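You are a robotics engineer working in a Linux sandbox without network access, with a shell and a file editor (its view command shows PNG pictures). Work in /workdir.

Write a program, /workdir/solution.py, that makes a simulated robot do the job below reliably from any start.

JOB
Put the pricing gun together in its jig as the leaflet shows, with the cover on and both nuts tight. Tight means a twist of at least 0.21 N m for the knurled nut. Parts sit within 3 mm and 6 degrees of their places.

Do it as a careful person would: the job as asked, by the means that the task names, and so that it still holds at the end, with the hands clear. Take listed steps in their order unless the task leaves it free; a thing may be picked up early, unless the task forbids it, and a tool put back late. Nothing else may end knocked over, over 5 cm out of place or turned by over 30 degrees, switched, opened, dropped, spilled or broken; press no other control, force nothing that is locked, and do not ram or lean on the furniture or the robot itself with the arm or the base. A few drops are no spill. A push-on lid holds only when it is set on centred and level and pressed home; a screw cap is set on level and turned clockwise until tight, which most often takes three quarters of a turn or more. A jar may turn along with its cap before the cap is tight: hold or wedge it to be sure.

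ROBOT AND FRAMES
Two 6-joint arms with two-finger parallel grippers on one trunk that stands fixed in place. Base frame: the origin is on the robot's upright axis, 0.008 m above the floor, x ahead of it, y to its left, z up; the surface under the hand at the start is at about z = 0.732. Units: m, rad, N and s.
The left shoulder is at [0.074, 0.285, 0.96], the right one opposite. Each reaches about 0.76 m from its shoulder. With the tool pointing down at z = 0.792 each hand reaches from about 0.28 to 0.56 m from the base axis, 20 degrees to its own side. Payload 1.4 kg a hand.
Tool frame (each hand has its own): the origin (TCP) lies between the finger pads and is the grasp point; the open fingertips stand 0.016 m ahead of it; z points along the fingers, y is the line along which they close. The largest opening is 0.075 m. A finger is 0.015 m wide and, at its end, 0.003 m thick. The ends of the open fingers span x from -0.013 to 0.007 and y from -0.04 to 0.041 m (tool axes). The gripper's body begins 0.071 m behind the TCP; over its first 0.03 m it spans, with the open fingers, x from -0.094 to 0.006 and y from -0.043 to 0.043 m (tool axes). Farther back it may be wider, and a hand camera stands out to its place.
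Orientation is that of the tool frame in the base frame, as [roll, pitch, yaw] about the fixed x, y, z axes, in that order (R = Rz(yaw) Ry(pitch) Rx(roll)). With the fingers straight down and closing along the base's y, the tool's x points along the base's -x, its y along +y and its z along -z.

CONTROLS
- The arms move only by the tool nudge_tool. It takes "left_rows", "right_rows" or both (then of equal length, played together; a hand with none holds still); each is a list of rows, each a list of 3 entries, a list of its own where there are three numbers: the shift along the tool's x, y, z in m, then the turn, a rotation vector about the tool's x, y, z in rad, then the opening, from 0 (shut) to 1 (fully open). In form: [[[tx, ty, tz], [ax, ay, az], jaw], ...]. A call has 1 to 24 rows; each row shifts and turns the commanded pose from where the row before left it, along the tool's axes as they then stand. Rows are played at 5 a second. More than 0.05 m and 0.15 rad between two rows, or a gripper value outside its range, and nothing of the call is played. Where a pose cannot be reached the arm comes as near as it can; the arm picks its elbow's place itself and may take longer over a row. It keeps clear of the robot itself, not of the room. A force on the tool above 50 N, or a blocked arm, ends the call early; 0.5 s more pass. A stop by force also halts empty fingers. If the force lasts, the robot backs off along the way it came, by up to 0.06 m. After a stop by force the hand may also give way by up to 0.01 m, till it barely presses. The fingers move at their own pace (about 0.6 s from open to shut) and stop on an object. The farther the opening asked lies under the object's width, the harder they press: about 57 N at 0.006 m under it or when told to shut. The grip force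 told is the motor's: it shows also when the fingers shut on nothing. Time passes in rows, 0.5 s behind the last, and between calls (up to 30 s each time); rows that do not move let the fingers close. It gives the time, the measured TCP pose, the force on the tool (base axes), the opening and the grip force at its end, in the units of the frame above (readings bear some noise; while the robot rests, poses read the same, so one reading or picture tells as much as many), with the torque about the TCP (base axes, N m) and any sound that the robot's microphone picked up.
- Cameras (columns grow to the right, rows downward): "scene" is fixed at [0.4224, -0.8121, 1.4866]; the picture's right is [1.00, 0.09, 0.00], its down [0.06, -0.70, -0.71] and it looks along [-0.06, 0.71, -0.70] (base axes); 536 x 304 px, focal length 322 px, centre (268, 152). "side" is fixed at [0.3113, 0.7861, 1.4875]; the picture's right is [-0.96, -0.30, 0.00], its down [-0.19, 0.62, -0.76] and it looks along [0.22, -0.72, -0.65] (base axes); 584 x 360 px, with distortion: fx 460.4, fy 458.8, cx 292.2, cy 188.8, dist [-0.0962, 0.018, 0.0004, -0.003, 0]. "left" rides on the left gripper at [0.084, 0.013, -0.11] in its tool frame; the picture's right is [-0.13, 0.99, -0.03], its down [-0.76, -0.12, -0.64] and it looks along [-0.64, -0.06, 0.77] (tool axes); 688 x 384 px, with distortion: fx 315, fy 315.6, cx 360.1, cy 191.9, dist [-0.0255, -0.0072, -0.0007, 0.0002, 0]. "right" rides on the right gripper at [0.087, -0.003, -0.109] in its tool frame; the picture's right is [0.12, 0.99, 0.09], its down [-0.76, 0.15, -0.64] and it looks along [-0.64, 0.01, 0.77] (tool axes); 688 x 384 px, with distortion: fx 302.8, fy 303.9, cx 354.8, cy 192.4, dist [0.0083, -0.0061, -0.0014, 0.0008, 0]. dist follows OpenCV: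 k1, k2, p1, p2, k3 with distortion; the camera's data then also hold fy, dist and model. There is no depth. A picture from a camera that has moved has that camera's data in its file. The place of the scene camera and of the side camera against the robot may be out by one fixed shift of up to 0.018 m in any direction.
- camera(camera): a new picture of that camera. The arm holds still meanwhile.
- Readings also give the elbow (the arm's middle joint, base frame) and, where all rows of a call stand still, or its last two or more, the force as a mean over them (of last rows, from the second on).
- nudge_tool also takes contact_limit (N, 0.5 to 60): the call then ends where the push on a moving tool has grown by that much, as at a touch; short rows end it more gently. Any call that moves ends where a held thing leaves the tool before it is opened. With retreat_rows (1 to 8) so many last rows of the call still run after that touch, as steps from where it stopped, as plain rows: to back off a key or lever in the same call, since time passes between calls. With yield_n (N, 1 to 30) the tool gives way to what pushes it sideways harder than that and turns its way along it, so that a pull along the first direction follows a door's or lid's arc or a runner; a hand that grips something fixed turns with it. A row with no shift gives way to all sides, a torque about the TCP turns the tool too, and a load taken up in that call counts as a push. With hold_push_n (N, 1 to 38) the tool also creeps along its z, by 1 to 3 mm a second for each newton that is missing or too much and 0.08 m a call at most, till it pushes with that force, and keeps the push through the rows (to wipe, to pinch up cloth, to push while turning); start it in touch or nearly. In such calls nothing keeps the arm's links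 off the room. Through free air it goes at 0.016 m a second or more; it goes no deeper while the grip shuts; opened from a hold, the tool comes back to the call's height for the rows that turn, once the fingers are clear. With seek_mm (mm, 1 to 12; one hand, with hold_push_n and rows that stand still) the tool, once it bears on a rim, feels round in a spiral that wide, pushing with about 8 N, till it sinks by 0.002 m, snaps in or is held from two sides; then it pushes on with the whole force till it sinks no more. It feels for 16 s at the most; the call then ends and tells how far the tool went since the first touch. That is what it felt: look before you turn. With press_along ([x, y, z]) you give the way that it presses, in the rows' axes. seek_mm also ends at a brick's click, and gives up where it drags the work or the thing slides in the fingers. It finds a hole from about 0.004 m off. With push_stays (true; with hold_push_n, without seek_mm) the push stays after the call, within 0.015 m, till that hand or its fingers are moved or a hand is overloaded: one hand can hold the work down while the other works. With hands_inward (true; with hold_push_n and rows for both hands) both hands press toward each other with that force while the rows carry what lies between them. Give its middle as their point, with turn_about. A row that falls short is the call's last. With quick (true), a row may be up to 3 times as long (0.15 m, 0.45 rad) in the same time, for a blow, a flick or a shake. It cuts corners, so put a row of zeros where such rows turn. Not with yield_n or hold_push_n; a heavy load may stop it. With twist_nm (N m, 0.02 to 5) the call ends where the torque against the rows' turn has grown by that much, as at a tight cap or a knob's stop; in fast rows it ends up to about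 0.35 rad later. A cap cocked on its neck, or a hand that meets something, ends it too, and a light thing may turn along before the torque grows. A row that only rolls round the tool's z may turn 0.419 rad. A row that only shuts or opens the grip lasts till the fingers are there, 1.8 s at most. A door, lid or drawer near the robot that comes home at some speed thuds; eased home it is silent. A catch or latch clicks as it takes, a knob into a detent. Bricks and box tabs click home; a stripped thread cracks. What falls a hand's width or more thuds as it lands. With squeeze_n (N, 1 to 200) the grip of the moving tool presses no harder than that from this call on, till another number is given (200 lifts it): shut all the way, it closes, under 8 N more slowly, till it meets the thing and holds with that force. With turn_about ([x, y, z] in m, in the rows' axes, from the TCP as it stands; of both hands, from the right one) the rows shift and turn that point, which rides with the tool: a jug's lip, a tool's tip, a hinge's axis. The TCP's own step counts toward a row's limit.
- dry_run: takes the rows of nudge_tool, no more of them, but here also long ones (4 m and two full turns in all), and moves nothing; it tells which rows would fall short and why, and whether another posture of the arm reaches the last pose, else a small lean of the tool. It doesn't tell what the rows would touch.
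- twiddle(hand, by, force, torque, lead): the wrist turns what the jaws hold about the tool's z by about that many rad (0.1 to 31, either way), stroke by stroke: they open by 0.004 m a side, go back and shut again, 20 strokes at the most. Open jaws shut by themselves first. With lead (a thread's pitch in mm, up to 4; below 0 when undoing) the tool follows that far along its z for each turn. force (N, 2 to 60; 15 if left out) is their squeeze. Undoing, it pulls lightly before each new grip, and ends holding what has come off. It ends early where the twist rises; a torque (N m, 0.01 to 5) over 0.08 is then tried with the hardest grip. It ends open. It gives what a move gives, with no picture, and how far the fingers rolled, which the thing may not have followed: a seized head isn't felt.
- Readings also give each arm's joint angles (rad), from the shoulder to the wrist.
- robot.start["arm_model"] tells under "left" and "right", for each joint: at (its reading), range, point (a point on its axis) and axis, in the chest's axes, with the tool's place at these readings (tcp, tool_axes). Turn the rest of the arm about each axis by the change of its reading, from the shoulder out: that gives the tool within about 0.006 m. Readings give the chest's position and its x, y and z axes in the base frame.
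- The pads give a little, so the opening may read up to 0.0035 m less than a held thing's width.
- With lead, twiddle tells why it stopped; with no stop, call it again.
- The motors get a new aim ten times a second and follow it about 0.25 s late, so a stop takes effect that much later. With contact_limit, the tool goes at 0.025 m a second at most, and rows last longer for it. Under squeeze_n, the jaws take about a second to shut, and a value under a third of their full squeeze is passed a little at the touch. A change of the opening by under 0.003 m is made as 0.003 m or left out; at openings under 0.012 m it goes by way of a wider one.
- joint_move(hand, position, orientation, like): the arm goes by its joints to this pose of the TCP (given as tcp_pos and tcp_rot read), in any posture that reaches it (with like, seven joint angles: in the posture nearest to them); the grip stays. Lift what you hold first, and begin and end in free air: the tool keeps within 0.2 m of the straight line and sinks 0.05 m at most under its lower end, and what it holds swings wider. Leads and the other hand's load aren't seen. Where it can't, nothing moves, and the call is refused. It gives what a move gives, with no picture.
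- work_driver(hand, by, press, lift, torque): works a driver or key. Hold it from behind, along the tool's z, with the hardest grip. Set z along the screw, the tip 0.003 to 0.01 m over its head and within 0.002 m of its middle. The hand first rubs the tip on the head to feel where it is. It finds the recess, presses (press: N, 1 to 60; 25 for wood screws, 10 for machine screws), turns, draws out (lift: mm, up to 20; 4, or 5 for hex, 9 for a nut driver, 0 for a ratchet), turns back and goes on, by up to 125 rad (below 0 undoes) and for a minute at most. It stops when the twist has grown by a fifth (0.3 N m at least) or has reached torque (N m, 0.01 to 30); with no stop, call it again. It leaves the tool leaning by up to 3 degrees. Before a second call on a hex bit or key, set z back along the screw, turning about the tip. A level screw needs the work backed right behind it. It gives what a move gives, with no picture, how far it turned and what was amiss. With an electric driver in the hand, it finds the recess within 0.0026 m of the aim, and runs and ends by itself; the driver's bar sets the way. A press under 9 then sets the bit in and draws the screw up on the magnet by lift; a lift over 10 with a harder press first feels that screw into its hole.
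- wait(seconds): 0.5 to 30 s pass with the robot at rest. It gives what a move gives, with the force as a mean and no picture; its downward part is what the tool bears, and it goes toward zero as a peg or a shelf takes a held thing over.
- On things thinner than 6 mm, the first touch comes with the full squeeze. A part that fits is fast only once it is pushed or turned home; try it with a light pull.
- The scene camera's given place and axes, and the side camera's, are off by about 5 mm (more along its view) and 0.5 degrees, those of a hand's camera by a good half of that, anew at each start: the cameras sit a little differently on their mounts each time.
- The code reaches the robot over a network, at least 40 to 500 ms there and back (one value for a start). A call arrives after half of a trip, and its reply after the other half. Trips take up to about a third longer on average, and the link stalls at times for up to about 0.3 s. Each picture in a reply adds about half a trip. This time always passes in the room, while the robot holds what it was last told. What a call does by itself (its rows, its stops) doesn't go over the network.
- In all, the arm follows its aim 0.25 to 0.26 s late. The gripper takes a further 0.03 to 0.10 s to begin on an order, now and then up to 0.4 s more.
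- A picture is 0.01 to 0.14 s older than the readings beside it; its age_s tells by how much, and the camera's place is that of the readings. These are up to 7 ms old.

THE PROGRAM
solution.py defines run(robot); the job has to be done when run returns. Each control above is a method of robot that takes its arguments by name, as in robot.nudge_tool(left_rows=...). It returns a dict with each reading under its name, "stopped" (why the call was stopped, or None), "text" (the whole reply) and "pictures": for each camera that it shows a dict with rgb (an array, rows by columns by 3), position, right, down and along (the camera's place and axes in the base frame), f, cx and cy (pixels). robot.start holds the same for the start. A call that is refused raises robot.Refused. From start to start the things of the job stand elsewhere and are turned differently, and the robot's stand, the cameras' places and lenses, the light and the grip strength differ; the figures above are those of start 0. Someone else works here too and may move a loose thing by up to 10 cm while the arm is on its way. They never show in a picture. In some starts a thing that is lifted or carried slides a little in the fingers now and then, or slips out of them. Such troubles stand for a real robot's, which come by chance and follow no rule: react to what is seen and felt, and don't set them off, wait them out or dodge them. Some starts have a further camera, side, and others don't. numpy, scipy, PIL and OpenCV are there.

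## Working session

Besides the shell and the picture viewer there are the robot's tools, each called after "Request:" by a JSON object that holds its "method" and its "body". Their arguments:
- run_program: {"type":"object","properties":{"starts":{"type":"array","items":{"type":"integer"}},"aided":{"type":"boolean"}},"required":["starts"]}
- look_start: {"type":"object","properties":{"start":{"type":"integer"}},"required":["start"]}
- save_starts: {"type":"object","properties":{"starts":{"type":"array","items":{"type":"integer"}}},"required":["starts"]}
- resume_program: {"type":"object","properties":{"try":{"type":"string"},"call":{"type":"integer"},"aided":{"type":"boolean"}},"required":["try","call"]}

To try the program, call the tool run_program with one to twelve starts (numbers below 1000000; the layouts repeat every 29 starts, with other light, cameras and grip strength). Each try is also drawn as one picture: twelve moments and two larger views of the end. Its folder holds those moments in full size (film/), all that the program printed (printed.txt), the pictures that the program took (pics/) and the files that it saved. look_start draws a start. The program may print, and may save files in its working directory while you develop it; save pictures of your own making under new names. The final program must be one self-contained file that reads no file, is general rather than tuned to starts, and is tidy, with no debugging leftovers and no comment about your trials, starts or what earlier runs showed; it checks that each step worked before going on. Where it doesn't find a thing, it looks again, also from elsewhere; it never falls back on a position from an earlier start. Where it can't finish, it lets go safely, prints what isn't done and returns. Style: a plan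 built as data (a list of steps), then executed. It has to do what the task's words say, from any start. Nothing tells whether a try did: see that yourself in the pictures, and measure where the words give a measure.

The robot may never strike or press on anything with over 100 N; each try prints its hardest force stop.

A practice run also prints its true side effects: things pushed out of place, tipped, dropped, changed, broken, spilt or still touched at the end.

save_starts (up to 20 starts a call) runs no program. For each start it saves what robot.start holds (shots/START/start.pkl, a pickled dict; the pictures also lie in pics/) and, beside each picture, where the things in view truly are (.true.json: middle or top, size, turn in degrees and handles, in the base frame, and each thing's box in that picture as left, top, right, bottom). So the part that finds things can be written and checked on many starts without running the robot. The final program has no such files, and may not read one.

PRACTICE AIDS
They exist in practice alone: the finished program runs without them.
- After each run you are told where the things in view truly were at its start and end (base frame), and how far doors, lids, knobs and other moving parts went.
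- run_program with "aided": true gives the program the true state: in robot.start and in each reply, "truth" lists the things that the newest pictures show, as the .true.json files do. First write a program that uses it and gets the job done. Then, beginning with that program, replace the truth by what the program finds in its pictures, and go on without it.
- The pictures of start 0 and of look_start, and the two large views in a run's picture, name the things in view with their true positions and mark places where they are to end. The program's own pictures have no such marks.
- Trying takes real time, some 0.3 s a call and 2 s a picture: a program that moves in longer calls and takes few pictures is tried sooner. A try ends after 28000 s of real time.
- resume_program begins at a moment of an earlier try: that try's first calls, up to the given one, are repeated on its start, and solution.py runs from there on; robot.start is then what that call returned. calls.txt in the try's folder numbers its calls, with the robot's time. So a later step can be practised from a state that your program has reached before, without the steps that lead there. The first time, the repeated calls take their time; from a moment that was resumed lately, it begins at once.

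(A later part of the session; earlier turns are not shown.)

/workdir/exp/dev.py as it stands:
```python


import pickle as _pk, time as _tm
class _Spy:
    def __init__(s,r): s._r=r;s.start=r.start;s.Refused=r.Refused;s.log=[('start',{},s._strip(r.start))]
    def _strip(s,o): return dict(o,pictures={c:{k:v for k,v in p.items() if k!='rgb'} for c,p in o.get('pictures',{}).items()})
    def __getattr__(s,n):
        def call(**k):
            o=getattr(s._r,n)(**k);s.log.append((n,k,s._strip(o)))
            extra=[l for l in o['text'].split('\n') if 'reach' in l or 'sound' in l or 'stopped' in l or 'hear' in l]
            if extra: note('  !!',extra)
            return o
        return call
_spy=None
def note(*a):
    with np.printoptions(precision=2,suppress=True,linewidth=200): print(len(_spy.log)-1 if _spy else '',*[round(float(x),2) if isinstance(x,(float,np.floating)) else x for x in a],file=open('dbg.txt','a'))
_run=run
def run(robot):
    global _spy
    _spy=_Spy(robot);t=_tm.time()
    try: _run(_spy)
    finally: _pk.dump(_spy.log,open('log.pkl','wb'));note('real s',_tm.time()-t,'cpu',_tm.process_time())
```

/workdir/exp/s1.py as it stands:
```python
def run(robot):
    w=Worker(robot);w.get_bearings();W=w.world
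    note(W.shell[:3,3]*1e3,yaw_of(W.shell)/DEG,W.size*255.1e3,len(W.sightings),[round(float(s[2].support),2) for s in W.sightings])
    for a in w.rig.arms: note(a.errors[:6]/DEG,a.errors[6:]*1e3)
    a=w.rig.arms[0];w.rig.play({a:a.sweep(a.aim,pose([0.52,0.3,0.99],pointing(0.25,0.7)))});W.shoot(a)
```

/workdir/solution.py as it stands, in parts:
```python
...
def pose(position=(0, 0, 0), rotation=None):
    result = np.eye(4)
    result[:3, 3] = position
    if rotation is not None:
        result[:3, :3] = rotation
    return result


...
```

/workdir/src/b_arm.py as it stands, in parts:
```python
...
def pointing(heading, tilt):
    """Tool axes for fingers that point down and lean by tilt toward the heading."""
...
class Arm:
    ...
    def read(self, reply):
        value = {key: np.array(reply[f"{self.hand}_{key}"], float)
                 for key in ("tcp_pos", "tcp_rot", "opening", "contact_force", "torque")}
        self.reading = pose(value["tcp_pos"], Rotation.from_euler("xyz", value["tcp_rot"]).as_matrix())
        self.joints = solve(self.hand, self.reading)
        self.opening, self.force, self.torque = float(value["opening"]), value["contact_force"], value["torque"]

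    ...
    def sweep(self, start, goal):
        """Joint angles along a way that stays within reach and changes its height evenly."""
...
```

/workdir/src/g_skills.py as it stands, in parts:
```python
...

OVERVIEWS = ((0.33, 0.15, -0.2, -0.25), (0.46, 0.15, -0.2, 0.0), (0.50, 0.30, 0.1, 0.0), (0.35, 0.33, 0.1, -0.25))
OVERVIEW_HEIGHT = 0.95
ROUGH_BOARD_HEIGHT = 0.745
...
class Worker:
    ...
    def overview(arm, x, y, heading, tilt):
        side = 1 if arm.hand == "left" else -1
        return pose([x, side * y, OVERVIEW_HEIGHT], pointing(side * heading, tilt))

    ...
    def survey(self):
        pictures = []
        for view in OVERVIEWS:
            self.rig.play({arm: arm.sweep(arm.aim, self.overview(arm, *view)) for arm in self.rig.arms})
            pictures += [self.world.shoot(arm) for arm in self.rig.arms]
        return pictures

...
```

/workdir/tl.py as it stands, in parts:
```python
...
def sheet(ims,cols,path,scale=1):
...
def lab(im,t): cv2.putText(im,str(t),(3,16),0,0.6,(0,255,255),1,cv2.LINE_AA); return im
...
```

```bash
cd /workdir && cat runs/01[01]_*/dbg.txt; ls runs/010_start0/pics; du -sh runs/010_start0
```

```text
4   !! ['left hand out of reach, approached as far as the arm can: row 4 (row 4: joint 4 at its end (1 is at the shoulder); short by 0.023 m and 0.035 rad)', 'right hand out of reach, approached as far as the arm can: row 4 (row 4: joint 4 at its end (1 is at the shoulder); short by 0.024 m and 0.035 rad)']
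7   !! ['left hand out of reach, approached as far as the arm can: row 1 (row 1: joint 4 at its end (1 is at the shoulder); short by 0.01 m and 0.017 rad)', 'right hand out of reach, approached as far as the arm can: row 1 (row 1: joint 4 at its end (1 is at the shoulder); short by 0.01 m and 0.017 rad)']
26 [480.04 -83.52 737.82] -93.17 257.71 14 [0.78, 0.8, 0.72, 0.82, 0.74, 0.85, 0.77, 0.87, 0.76, 0.76, 0.81, 0.88, 0.9, 0.86]
26 [-0.66  0.41 -0.36  0.16 -2.01  5.06] [-0.48 -1.45  0.15]
26 [-1.47  0.23  0.07  1.57 -2.23 -0.83] [ 0.48  1.45 -0.15]
28 real s 44.0 cpu 3.06
4   !! ['right hand out of reach, approached as far as the arm can: row 3 (row 3: joint 4 at its end (1 is at the shoulder); short by 0.013 m and 0.017 rad)']
7   !! ['left hand out of reach, approached as far as the arm can: row 1 (row 1: joint 4 at its end (1 is at the shoulder); short by 0.029 m and 0.035 rad)', 'right hand out of reach, approached as far as the arm can: row 1 (row 1: joint 4 at its end (1 is at the shoulder); short by 0.02 m and 0.035 rad)']
26 [500.56  50.97 740.82] -85.47 252.38 12 [0.81, 0.85, 0.82, 0.83, 0.82, 0.73, 0.88, 0.89, 0.88, 0.83, 0.83, 0.79]
26 [-1.32 -0.06  0.28 -2.78  0.19 -0.43] [-0.89  1.17 -0.34]
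26 [-2.61  1.35 -0.45  2.62 -1.03  0.  ] [ 0.89 -1.17  0.34]
28 real s 49.89 cpu 3.21
000_left.json
000_left.png
000_right.json
000_right.png
000_scene.json
000_scene.png
000_side.json
000_side.png
002_left.json
002_left.png
003_right.json
003_right.png
005_left.json
005_left.png
006_right.json
006_right.png
009_left.json
009_left.png
010_right.json
010_right.png
012_left.json
012_left.png
013_right.json
013_right.png
016_left.json
016_left.png
018_left.json
018_left.png
021_left.json
021_left.png
025_right.json
025_right.png
027_right.json
027_right.png
030_right.json
030_right.png
034_left.json
034_left.png
11M	runs/010_start0
```

```bash
cd /workdir && cat >> tl.py <<'EOF'
def load(run):
    d=run if '/' in run else 'runs/'+run
    L=pickle.load(open(d+'/log.pkl','rb'));F=[f for f in sorted(glob.glob(d+'/pics/*.png'),key=lambda f:int(f.split('/')[-1].split('_')[0])) if '/000_' not in f];i=0
    for c,p in L[0][2]['pictures'].items(): p['file']=f'{d}/pics/000_{c}.png'
    for e in L[1:]:
        for c,p in e[2]['pictures'].items(): p['file']=F[i];assert c in F[i];i+=1
    return L
def withrgb(o): return dict(o,pictures={c:dict(p,rgb=cv2.imread(p['file'])[...,::-1].copy()) for c,p in o['pictures'].items()})
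class Done(Exception): pass
class Replay:
    class Refused(Exception): pass
    def __init__(s,run,until=10**9): s.L=load(run);s.k=0;s.start=withrgb(s.L[0][2]);s.until=until
    def __getattr__(s,n):
        def call(**k):
            s.k+=1
            if s.k>=len(s.L) or s.k>s.until or s.L[s.k][0]!=n: raise Done(s.k)
            return withrgb(s.L[s.k][2])
        return call
def film(run,ks,cols=3,scale=0.75,path='v/a.png'):
    L=load(run);sheet([lab(cv2.imread(p['file']),k) for k in ks if k<len(L) for p in L[k][2]['pictures'].values()],cols,path,scale)
EOF
python3 -c "
from tl import *
film('010_start4',range(1,30),3,0.75)"
```

```text
(no output)
```

View /workdir/v/a.png

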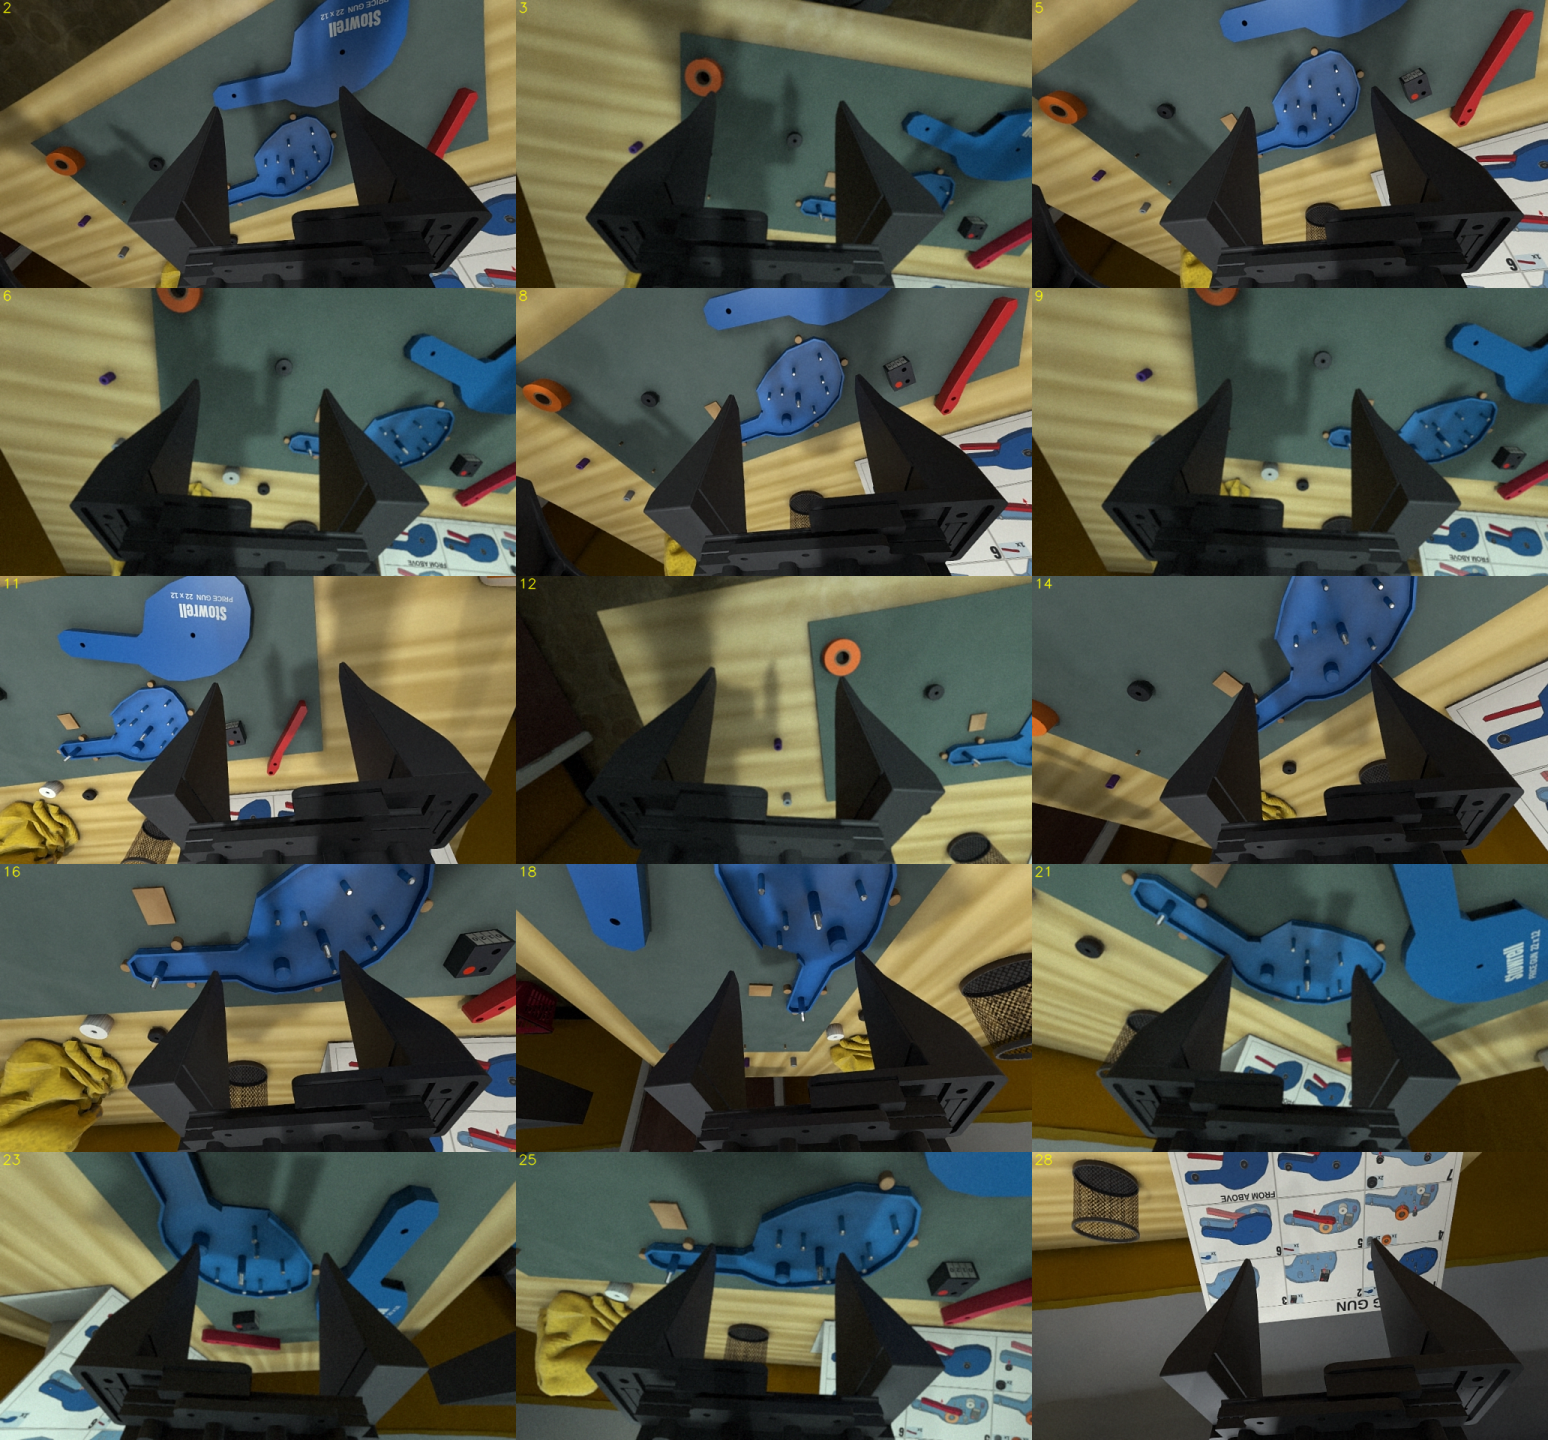

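```bash
cd /workdir && python3 - <<'EOF'
s=open('src/g_skills.py').read()
s=s.replace("OVERVIEWS = ((0.33, 0.15, -0.2, -0.25), (0.46, 0.15, -0.2, 0.0), (0.50, 0.30, 0.1, 0.0), (0.35, 0.33, 0.1, -0.25))","OVERVIEWS = ((0.31, 0.13, -0.1, -0.15), (0.48, 0.14, -0.1, 0.18), (0.5, 0.3, 0.05, 0.15), (0.32, 0.33, 0.05, -0.15))").replace("OVERVIEW_HEIGHT = 0.95","OVERVIEW_HEIGHT = 0.93")
s=s.replace("{arm: arm.sweep(arm.aim, self.overview(arm, *view)) for","{arm: [0.002] + arm.sweep(arm.aim, self.overview(arm, *view)) for")
open('src/g_skills.py','w').write(s)
s=open('exp/s1.py').read().replace("pose([0.52,0.3,0.99],pointing(0.25,0.7))","pose([0.50,0.3,1.02],pointing(0.2,0.75))")
open('exp/s1.py','w').write(s)
EOF
cat src/*.py exp/s1.py exp/dev.py > solution.py
```

```text
(no output)
```

Request:
{"method": "run_program", "body": {"starts": [2,6,11,12,14,16,21,23,26,27], "aided": true}}

```text
start 2: the program ran to its end; ended at 37 s after 28 calls; force stops 0; side effects: none; picture: runs/011_start2/film.png
truly, at the start (base frame, m): price label roll middle [0.542, -0.17, 0.752], turned -172.0 degrees; guide roller middle [0.683, -0.111, 0.743], turned 166.0 degrees; feed wheel middle [0.402, -0.123, 0.752], turned 19.0 degrees; ink roller middle [0.377, -0.01, 0.752], turned 96.0 degrees; print head middle [0.496, 0.427, 0.752], turned -69.0 degrees; trigger lever middle [0.533, 0.335, 0.752], turned -174.0 degrees; pricing gun cover middle [0.378, 0.267, 0.75], turned 72.0 degrees; knurled nut middle [0.461, -0.253, 0.74], turned 53.0 degrees; knurled nut middle [0.687, 0.029, 0.74], turned 75.0 degrees; pricing gun parts board middle [0.468, 0.124, 0.741], turned -83.0 degrees; pricing gun shell middle [0.527, 0.13, 0.76], turned -83.0 degrees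; pen pot middle [0.606, -0.344, 0.782], turned -94.0 degrees
truly, at the end (base frame, m): price label roll middle [0.542, -0.17, 0.752], turned -172.0 degrees; guide roller middle [0.683, -0.111, 0.743], turned 166.0 degrees; feed wheel middle [0.402, -0.123, 0.752], turned 19.0 degrees; ink roller middle [0.377, -0.01, 0.752], turned 96.0 degrees; print head middle [0.496, 0.427, 0.752], turned -69.0 degrees; trigger lever middle [0.533, 0.335, 0.752], turned -174.0 degrees; pricing gun cover middle [0.378, 0.267, 0.75], turned 72.0 degrees; knurled nut middle [0.461, -0.253, 0.74], turned 53.0 degrees; knurled nut middle [0.687, 0.029, 0.74], turned 75.0 degrees; pricing gun shell middle [0.527, 0.13, 0.76], turned -83.0 degrees; pen pot middle [0.606, -0.344, 0.782], turned -94.0 degrees; pricing gun parts board middle [0.468, 0.124, 0.741], turned -83.0 degrees; pricing gun leaflet middle [0.778, 0.464, 0.868], turned -68.0 degrees

start 6: the program ran to its end; ended at 35 s after 28 calls; force stops 0; side effects: none; picture: runs/011_start6/film.png
truly, at the start (base frame, m): price label roll middle [0.352, -0.342, 0.754], turned 17.0 degrees; guide roller middle [0.49, -0.279, 0.756], turned 179.0 degrees; feed wheel middle [0.531, -0.361, 0.747], turned 121.0 degrees; ink roller middle [0.349, -0.274, 0.756], turned -44.0 degrees; print head middle [0.535, 0.316, 0.756], turned 82.0 degrees; trigger lever middle [0.411, 0.246, 0.756], turned 121.0 degrees; pricing gun cover middle [0.288, 0.144, 0.755], turned -106.0 degrees; knurled nut middle [0.379, -0.177, 0.752], turned 71.0 degrees; knurled nut middle [0.456, -0.198, 0.752], turned 0.0 degrees; pricing gun parts board middle [0.42, 0.004, 0.746], turned -88.0 degrees; pricing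 gun shell middle [0.482, 0.005, 0.765], turned -88.0 degrees
truly, at the end (base frame, m): price label roll middle [0.352, -0.342, 0.754], turned 17.0 degrees; guide roller middle [0.49, -0.279, 0.756], turned 179.0 degrees; feed wheel middle [0.531, -0.361, 0.747], turned 121.0 degrees; ink roller middle [0.349, -0.274, 0.756], turned -44.0 degrees; print head middle [0.535, 0.316, 0.756], turned 82.0 degrees; trigger lever middle [0.411, 0.246, 0.756], turned 121.0 degrees; pricing gun cover middle [0.288, 0.144, 0.755], turned -106.0 degrees; knurled nut middle [0.379, -0.177, 0.752], turned 71.0 degrees; knurled nut middle [0.456, -0.198, 0.752], turned 0.0 degrees; pricing gun leaflet middle [0.72, 0.352, 0.863], turned -93.0 degrees; spray bottle middle [0.446, 0.538, 0.872], turned -60.0 degrees; pricing gun shell middle [0.482, 0.005, 0.765], turned -88.0 degrees; pricing gun parts board middle [0.42, 0.004, 0.746], turned -88.0 degrees; pen pot middle [0.707, 0.009, 0.786], turned 34.0 degrees

start 11: the program ran to its end; ended at 44 s after 28 calls; force stops 0; side effects: none; picture: runs/011_start11/film.png
truly, at the start (base frame, m): price label roll middle [0.452, -0.133, 0.763], turned 28.0 degrees; guide roller middle [0.421, -0.167, 0.763], turned 133.0 degrees; feed wheel middle [0.383, -0.234, 0.763], turned -104.0 degrees; ink roller middle [0.573, -0.261, 0.754], turned 170.0 degrees; print head middle [0.609, 0.175, 0.763], turned -76.0 degrees; trigger lever middle [0.481, 0.351, 0.763], turned -55.0 degrees; pricing gun cover middle [0.382, 0.244, 0.761], turned -99.0 degrees; knurled nut middle [0.649, -0.114, 0.75], turned 134.0 degrees; knurled nut middle [0.525, -0.072, 0.759], turned 18.0 degrees; pricing gun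 parts board middle [0.455, 0.097, 0.752], turned -91.0 degrees; pricing gun shell middle [0.519, 0.095, 0.772], turned -91.0 degrees
truly, at the end (base frame, m): price label roll middle [0.452, -0.133, 0.763], turned 28.0 degrees; guide roller middle [0.421, -0.167, 0.763], turned 133.0 degrees; feed wheel middle [0.383, -0.234, 0.763], turned -104.0 degrees; ink roller middle [0.573, -0.261, 0.754], turned 170.0 degrees; print head middle [0.609, 0.175, 0.763], turned -76.0 degrees; trigger lever middle [0.481, 0.351, 0.763], turned -55.0 degrees; pricing gun cover middle [0.382, 0.244, 0.761], turned -99.0 degrees; knurled nut middle [0.649, -0.114, 0.75], turned 134.0 degrees; knurled nut middle [0.525, -0.072, 0.759], turned 18.0 degrees; pricing gun shell middle [0.519, 0.095, 0.772], turned -91.0 degrees; pricing gun parts board middle [0.455, 0.097, 0.752], turned -91.0 degrees; pricing gun leaflet middle [0.789, 0.372, 0.873], turned -87.0 degrees; spray bottle middle [0.775, 0.031, 0.878], turned -165.0 degrees; pen pot middle [0.552, 0.645, 0.792], turned -112.0 degrees

start 12: the program ran to its end; ended at 40 s after 28 calls; force stops 0; side effects: none; picture: runs/011_start12/film.png
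truly, at the start (base frame, m): price label roll middle [0.419, -0.372, 0.758], turned -86.0 degrees; guide roller middle [0.609, -0.13, 0.758], turned -175.0 degrees; feed wheel middle [0.392, -0.122, 0.766], turned -175.0 degrees; ink roller middle [0.631, -0.196, 0.758], turned 53.0 degrees; print head middle [0.588, 0.234, 0.766], turned -17.0 degrees; trigger lever middle [0.502, 0.248, 0.766], turned 138.0 degrees; pricing gun cover middle [0.372, 0.173, 0.765], turned -100.0 degrees; knurled nut middle [0.603, -0.322, 0.754], turned 111.0 degrees; knurled nut middle [0.525, -0.184, 0.763], turned -29.0 degrees; spray bottle middle [0.398, 0.556, 0.882], turned 144.0 degrees
truly, at the end (base frame, m): price label roll middle [0.419, -0.372, 0.758], turned -86.0 degrees; guide roller middle [0.609, -0.13, 0.758], turned -175.0 degrees; feed wheel middle [0.392, -0.122, 0.766], turned -175.0 degrees; ink roller middle [0.631, -0.196, 0.758], turned 53.0 degrees; print head middle [0.588, 0.234, 0.766], turned -17.0 degrees; trigger lever middle [0.502, 0.248, 0.766], turned 138.0 degrees; pricing gun cover middle [0.372, 0.173, 0.765], turned -100.0 degrees; knurled nut middle [0.603, -0.322, 0.754], turned 111.0 degrees; knurled nut middle [0.525, -0.184, 0.763], turned -29.0 degrees; spray bottle middle [0.398, 0.556, 0.882], turned 144.0 degrees; pricing gun leaflet middle [0.763, 0.316, 0.882], turned -89.0 degrees; pricing gun shell middle [0.51, 0.027, 0.775], turned -94.0 degrees; pricing gun parts board middle [0.449, 0.033, 0.756], turned -94.0 degrees; yellow t-shirt middle [0.735, -0.332, 0.784], its own corners (two of the hem, then the upper outer ends) [[0.652, -0.315, 0.749], [0.744, -0.305, 0.749], [0.743, -0.434, 0.748], [0.682, -0.253,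 0.748]], the middle of its top edge [0.817, -0.407, 0.754], 17% lying open

start 14: the program ran to its end; ended at 42 s after 28 calls; force stops 0; side effects: none; picture: runs/011_start14/film.png
truly, at the start (base frame, m): price label roll middle [0.53, -0.396, 0.76], turned 23.0 degrees; guide roller middle [0.351, -0.308, 0.769], turned -176.0 degrees; feed wheel middle [0.568, -0.215, 0.766], turned -55.0 degrees; ink roller middle [0.347, -0.166, 0.769], turned 170.0 degrees; print head middle [0.572, 0.178, 0.769], turned -165.0 degrees; trigger lever middle [0.459, 0.217, 0.769], turned -82.0 degrees; pricing gun cover middle [0.358, 0.226, 0.768], turned 91.0 degrees; knurled nut middle [0.465, -0.336, 0.765], turned 142.0 degrees; knurled nut middle [0.398, -0.411, 0.757], turned 111.0 degrees; pricing gun parts board middle [0.423, -0.015, 0.758], turned -97.0 degrees; pricing gun shell middle [0.484, -0.024, 0.778], turned -97.0 degrees
truly, at the end (base frame, m): price label roll middle [0.53, -0.396, 0.76], turned 23.0 degrees; guide roller middle [0.351, -0.308, 0.769], turned -176.0 degrees; feed wheel middle [0.568, -0.215, 0.766], turned -55.0 degrees; ink roller middle [0.347, -0.166, 0.769], turned 170.0 degrees; print head middle [0.572, 0.178, 0.769], turned -165.0 degrees; trigger lever middle [0.459, 0.217, 0.769], turned -82.0 degrees; pricing gun cover middle [0.358, 0.226, 0.768], turned 91.0 degrees; knurled nut middle [0.465, -0.336, 0.765], turned 142.0 degrees; knurled nut middle [0.398, -0.411, 0.757], turned 111.0 degrees; spray bottle middle [0.421, 0.504, 0.885], turned 102.0 degrees; pricing gun leaflet middle [0.778, 0.191, 0.881], turned -84.0 degrees; pricing gun parts board middle [0.423, -0.015, 0.758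], turned -97.0 degrees; pricing gun shell middle [0.484, -0.024, 0.778], turned -97.0 degrees; yellow t-shirt middle [0.694, -0.391, 0.787], its own corners (two of the hem, then the upper outer ends) [[0.612, -0.371, 0.751], [0.704, -0.364, 0.751], [0.699, -0.493, 0.751], [0.645, -0.31, 0.751]], the middle of its top edge [0.773, -0.469, 0.757], 17% lying open; pen pot middle [0.615, -0.595, 0.799], turned 42.0 degrees

start 16: the program ran to its end; ended at 42 s after 28 calls; force stops 0; side effects: none; picture: runs/011_start16/film.png
truly, at the start (base frame, m): price label roll middle [0.456, -0.222, 0.752], turned -153.0 degrees; guide roller middle [0.351, -0.35, 0.743], turned 103.0 degrees; feed wheel middle [0.274, -0.263, 0.752], turned 165.0 degrees; ink roller middle [0.292, -0.197, 0.752], turned -167.0 degrees; print head middle [0.543, 0.18, 0.748], turned -155.0 degrees; trigger lever middle [0.391, 0.298, 0.752], turned 98.0 degrees; pricing gun cover middle [0.293, 0.192, 0.75], turned -96.0 degrees; knurled nut middle [0.526, -0.126, 0.74], turned 170.0 degrees; knurled nut middle [0.406, -0.305, 0.741], turned -18.0 degrees; pricing gun parts board middle [0.356, 0.044, 0.741], turned -96.0 degrees; pricing gun shell middle [0.416, 0.036, 0.76], turned -96.0 degrees; yellow t-shirt middle [0.629, -0.33, 0.77], its own corners (two of the hem, then the upper outer ends) [[0.547, -0.311, 0.735], [0.639, -0.303, 0.735], [0.635, -0.432, 0.734], [0.58, -0.25, 0.734]], the middle of its top edge [0.709, -0.408, 0.74], 17% lying open
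truly, at the end (base frame, m): price label roll middle [0.456, -0.222, 0.752], turned -153.0 degrees; guide roller middle [0.351, -0.35, 0.743], turned 103.0 degrees; feed wheel middle [0.274, -0.263, 0.752], turned 165.0 degrees; ink roller middle [0.292, -0.197, 0.752], turned -167.0 degrees; print head middle [0.543, 0.18, 0.748], turned -155.0 degrees; trigger lever middle [0.391, 0.298, 0.752], turned 98.0 degrees; pricing gun cover middle [0.293, 0.192, 0.75], turned -96.0 degrees; knurled nut middle [0.526, -0.126, 0.74], turned 170.0 degrees; knurled nut middle [0.406, -0.305, 0.741], turned -18.0 degrees; pricing gun leaflet middle [0.741, 0.244, 0.863], turned -88.0 degrees; yellow t-shirt middle [0.629, -0.33, 0.77], its own corners (two of the hem, then the upper outer ends) [[0.547, -0.311, 0.735], [0.639, -0.303, 0.735], [0.635, -0.432, 0.734], [0.58, -0.25, 0.734]], the middle of its top edge [0.709, -0.408, 0.74], 17% lying open; pricing gun shell middle [0.416, 0.036, 0.76], turned -96.0 degrees; pricing gun parts board middle [0.356, 0.044, 0.741], turned -96.0 degrees; pen pot middle [0.312, 0.585, 0.782], turned -74.0 degrees

start 21: the program ran to its end; ended at 39 s after 28 calls; force stops 0; side effects: none; picture: runs/011_start21/film.png
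truly, at the start (base frame, m): price label roll middle [0.494, -0.229, 0.765], turned -161.0 degrees; guide roller middle [0.589, -0.072, 0.76], turned -65.0 degrees; feed wheel middle [0.484, -0.147, 0.769], turned 163.0 degrees; ink roller middle [0.565, -0.038, 0.76], turned 32.0 degrees; print head middle [0.503, 0.374, 0.769], turned 107.0 degrees; trigger lever middle [0.392, 0.384, 0.769], turned -100.0 degrees; pricing gun cover middle [0.275, 0.25, 0.767], turned -92.0 degrees; knurled nut middle [0.494, -0.082, 0.765], turned -83.0 degrees; knurled nut middle [0.314, -0.184, 0.765], turned 11.0 degrees; pricing gun parts board middle [0.389, 0.12, 0.758], turned -89.0 degrees; pricing gun shell middle [0.45, 0.12, 0.777], turned -89.0 degrees
truly, at the end (base frame, m): price label roll middle [0.494, -0.229, 0.765], turned -161.0 degrees; guide roller middle [0.589, -0.072, 0.76], turned -65.0 degrees; feed wheel middle [0.484, -0.147, 0.769], turned 163.0 degrees; ink roller middle [0.565, -0.038, 0.76], turned 32.0 degrees; print head middle [0.503, 0.374, 0.769], turned 107.0 degrees; trigger lever middle [0.392, 0.384, 0.769], turned -100.0 degrees; pricing gun cover middle [0.275, 0.25, 0.767], turned -92.0 degrees; knurled nut middle [0.494, -0.082, 0.765], turned -83.0 degrees; knurled nut middle [0.314, -0.184, 0.765], turned 11.0 degrees; pricing gun shell middle [0.45, 0.12, 0.777], turned -89.0 degrees; pricing gun leaflet middle [0.733, 0.423, 0.883], turned -97.0 degrees; pricing gun parts board middle [0.389, 0.12, 0.758], turned -89.0 degrees; yellow t-shirt middle [0.71, -0.214, 0.787], its own corners (two of the hem, then the upper outer ends) [[0.626, -0.206, 0.751], [0.716, -0.186, 0.751], [0.729, -0.315, 0.751], [0.65, -0.141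, 0.751]], the middle of its top edge [0.799, -0.281, 0.757], 17% lying open

start 23: the program ran to its end; ended at 38 s after 28 calls; force stops 0; side effects: none; picture: runs/011_start23/film.png
truly, at the start (base frame, m): price label roll middle [0.565, -0.281, 0.759], turned 66.0 degrees; guide roller middle [0.471, -0.15, 0.761], turned 115.0 degrees; feed wheel middle [0.524, -0.374, 0.753], turned -17.0 degrees; ink roller middle [0.447, -0.28, 0.761], turned -114.0 degrees; print head middle [0.56, 0.258, 0.761], turned 119.0 degrees; trigger lever middle [0.443, 0.258, 0.761], turned -160.0 degrees; pricing gun cover middle [0.334, 0.105, 0.76], turned -88.0 degrees; knurled nut middle [0.595, -0.193, 0.749], turned -179.0 degrees; knurled nut middle [0.353, -0.275, 0.758], turned -62.0 degrees; pricing gun parts board middle [0.416, 0.026, 0.751], turned -93.0 degrees; pricing gun shell middle [0.477, 0.021, 0.77], turned -93.0 degrees; yellow t-shirt middle [0.709, -0.333, 0.779], its own corners (two of the hem, then the upper outer ends) [[0.626, -0.319, 0.744], [0.717, -0.306, 0.744], [0.72, -0.435, 0.743], [0.655, -0.256, 0.744]], the middle of its top edge [0.793, -0.407, 0.749], 17% lying open
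truly, at the end (base frame, m): price label roll middle [0.565, -0.281, 0.759], turned 66.0 degrees; guide roller middle [0.471, -0.15, 0.761], turned 115.0 degrees; feed wheel middle [0.524, -0.374, 0.753], turned -17.0 degrees; ink roller middle [0.447, -0.28, 0.761], turned -114.0 degrees; print head middle [0.56, 0.258, 0.761], turned 119.0 degrees; trigger lever middle [0.443, 0.258, 0.761], turned -160.0 degrees; pricing gun cover middle [0.334, 0.105, 0.76], turned -88.0 degrees; knurled nut middle [0.595, -0.193, 0.749], turned -179.0 degrees; knurled nut middle [0.353, -0.275, 0.758], turned -62.0 degrees; pricing gun leaflet middle [0.775, 0.274, 0.88], turned -94.0 degrees; pen pot middle [0.482, 0.543, 0.791], turned 72.0 degrees; pricing gun shell middle [0.477, 0.021, 0.77], turned -93.0 degrees; pricing gun parts board middle [0.416, 0.026, 0.751], turned -93.0 degrees; yellow t-shirt middle [0.709, -0.333, 0.779], its own corners (two of the hem, then the upper outer ends) [[0.626, -0.319, 0.744], [0.717, -0.306, 0.744], [0.72, -0.435, 0.743], [0.655, -0.256, 0.744]], the middle of its top edge [0.793, -0.407, 0.749], 17% lying open

start 26: the program ran to its end; ended at 43 s after 28 calls; force stops 0; side effects: none; picture: runs/011_start26/film.png
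truly, at the start (base frame, m): price label roll middle [0.468, -0.306, 0.748], turned 103.0 degrees; guide roller middle [0.459, -0.124, 0.756], turned 161.0 degrees; feed wheel middle [0.624, -0.206, 0.753], turned 162.0 degrees; ink roller middle [0.502, -0.191, 0.756], turned -104.0 degrees; print head middle [0.555, 0.362, 0.756], turned 139.0 degrees; trigger lever middle [0.551, 0.262, 0.756], turned -59.0 degrees; pricing gun cover middle [0.359, 0.165, 0.755], turned -110.0 degrees; knurled nut middle [0.499, -0.158, 0.753], turned -116.0 degrees; knurled nut middle [0.587, -0.125, 0.753], turned 44.0 degrees; pricing gun parts board middle [0.464, 0.079, 0.746], turned -91.0 degrees; pricing gun shell middle [0.525, 0.077, 0.765], turned -91.0 degrees
truly, at the end (base frame, m): price label roll middle [0.468, -0.306, 0.748], turned 103.0 degrees; guide roller middle [0.459, -0.124, 0.756], turned 161.0 degrees; feed wheel middle [0.624, -0.206, 0.753], turned 162.0 degrees; ink roller middle [0.502, -0.191, 0.756], turned -104.0 degrees; print head middle [0.555, 0.362, 0.756], turned 139.0 degrees; trigger lever middle [0.551, 0.262, 0.756], turned -59.0 degrees; pricing gun cover middle [0.359, 0.165, 0.755], turned -110.0 degrees; knurled nut middle [0.499, -0.158, 0.753], turned -116.0 degrees; knurled nut middle [0.587, -0.125, 0.753], turned 44.0 degrees; pricing gun shell middle [0.525, 0.077, 0.765], turned -91.0 degrees; pricing gun parts board middle [0.464, 0.079, 0.746], turned -91.0 degrees; pricing gun leaflet middle [0.817, 0.332, 0.874], turned -85.0 degrees

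start 27: the program ran to its end; ended at 44 s after 28 calls; force stops 0; side effects: none; picture: runs/011_start27/film.png
truly, at the start (base frame, m): price label roll middle [0.327, -0.305, 0.752], turned 154.0 degrees; guide roller middle [0.314, -0.033, 0.761], turned 172.0 degrees; feed wheel middle [0.368, -0.07, 0.761], turned 96.0 degrees; ink roller middle [0.582, -0.127, 0.752], turned -58.0 degrees; print head middle [0.599, 0.271, 0.757], turned 135.0 degrees; trigger lever middle [0.429, 0.296, 0.761], turned -46.0 degrees; pricing gun cover middle [0.332, 0.19, 0.759], turned -104.0 degrees; knurled nut middle [0.456, -0.154, 0.757], turned -56.0 degrees; knurled nut middle [0.389, -0.268, 0.757], turned -117.0 degrees; pricing gun parts board middle [0.412, 0.054, 0.75], turned -94.0 degrees; pricing gun shell middle [0.471, 0.049, 0.769], turned -94.0 degrees
truly, at the end (base frame, m): price label roll middle [0.327, -0.305, 0.752], turned 154.0 degrees; guide roller middle [0.314, -0.033, 0.761], turned 172.0 degrees; feed wheel middle [0.368, -0.07, 0.761], turned 96.0 degrees; ink roller middle [0.582, -0.127, 0.752], turned -58.0 degrees; print head middle [0.599, 0.271, 0.757], turned 135.0 degrees; trigger lever middle [0.429, 0.296, 0.761], turned -46.0 degrees; pricing gun cover middle [0.332, 0.19, 0.759], turned -104.0 degrees; knurled nut middle [0.456, -0.154, 0.757], turned -56.0 degrees; knurled nut middle [0.389, -0.268, 0.757], turned -117.0 degrees; pen pot middle [0.544, 0.504, 0.791], turned 176.0 degrees; pricing gun shell middle [0.471, 0.049, 0.769], turned -94.0 degrees; pricing gun leaflet middle [0.798, 0.377, 0.872], turned -78.0 degrees; pricing gun parts board middle [0.412, 0.054, 0.75], turned -94.0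 degrees; yellow t-shirt middle [0.698, -0.31, 0.779], its own corners (two of the hem, then the upper outer ends) [[0.615, -0.294, 0.744], [0.707, -0.283, 0.744], [0.707, -0.412, 0.743], [0.646, -0.231, 0.743]], the middle of its top edge [0.78, -0.385, 0.749], 17% lying open
```

```bash
cd /workdir && for d in runs/012_*; do echo $d; grep -v '^2[0-9] \[[ -]*[0-9]\.' $d/dbg.txt | cut -c1-200; done; ls runs
```

```text
runs/012_*
002_start1
004_start0
005_start0
006_start4
007_start0
008_start0
009_start0
010_start0
010_start4
011_start11
011_start12
011_start14
011_start16
011_start2
011_start21
011_start23
011_start26
011_start27
011_start6grep: runs/012_*/dbg.txt: No such file or directory
```

```bash
cd /workdir && for d in runs/011_*; do echo -n "$d "; grep -v '^26 \[[ -]*[0-9]\.' $d/dbg.txt | grep -v real | cut -c1-150; done; python3 - <<'EOF'
from tl import *
ims=[]
for d in sorted(glob.glob('runs/011_*')):
    L=load(d);ims.append(lab(cv2.imread(L[-1][2]['pictures']['left']['file'])[::-1,::-1][110:,60:560].copy(),d[-7:]))
sheet(ims,3,'v/a.png')
EOF
```

```text
runs/011_start11 26 [514.92 106.08 750.15] -89.21 263.87 13 [0.85, 0.78, 0.79, 0.86, 0.86, 0.73, 0.74, 0.84, 0.87, 0.88, 0.87, 0.88, 0.79]
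runs/011_start12 26 [512.84   9.38 749.01] -96.48 257.62 14 [0.65, 0.92, 0.8, 0.88, 0.85, 0.88, 0.77, 0.87, 0.83, 0.88, 0.89, 0.91, 0.9, 0.88]
runs/011_start14 26 [488.45 -22.16 753.14] -96.48 256.3 14 [0.78, 0.85, 0.85, 0.92, 0.87, 0.93, 0.78, 0.83, 0.82, 0.85, 0.88, 0.91, 0.92, 0.89]
runs/011_start16 26 [417.78  51.77 739.76] -93.87 253.25 13 [0.71, 0.86, 0.84, 0.9, 0.75, 0.79, 0.83, 0.8, 0.85, 0.87, 0.91, 0.91, 0.85]
runs/011_start2 26 [525.24 146.21 737.48] -81.42 247.98 14 [0.81, 0.79, 0.84, 0.82, 0.83, 0.92, 0.75, 0.66, 0.86, 0.9, 0.89, 0.83, 0.81, 0.75]
runs/011_start21 26 [450.14 131.09 757.25] -86.98 254.0 14 [0.83, 0.77, 0.85, 0.85, 0.89, 0.94, 0.81, 0.76, 0.83, 0.87, 0.86, 0.85, 0.86, 0.79]
runs/011_start23 26 [472.17  32.19 743.37] -91.25 256.83 14 [0.69, 0.81, 0.8, 0.88, 0.84, 0.84, 0.75, 0.76, 0.79, 0.86, 0.86, 0.87, 0.9, 0.82]
runs/011_start26 26 [537.06  65.65 741.33] -92.78 251.87 14 [0.8, 0.77, 0.75, 0.81, 0.75, 0.85, 0.72, 0.73, 0.75, 0.82, 0.79, 0.82, 0.84, 0.73]
runs/011_start27 26 [481.55  53.31 746.2 ] -93.69 247.16 14 [0.67, 0.8, 0.77, 0.89, 0.86, 0.9, 0.74, 0.8, 0.81, 0.85, 0.84, 0.9, 0.89, 0.83]
runs/011_start6 26 [492.17   9.18 741.  ] -86.82 255.33 14 [0.73, 0.83, 0.84, 0.9, 0.87, 0.87, 0.77, 0.76, 0.84, 0.9, 0.92, 0.9, 0.89, 0.87]
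```

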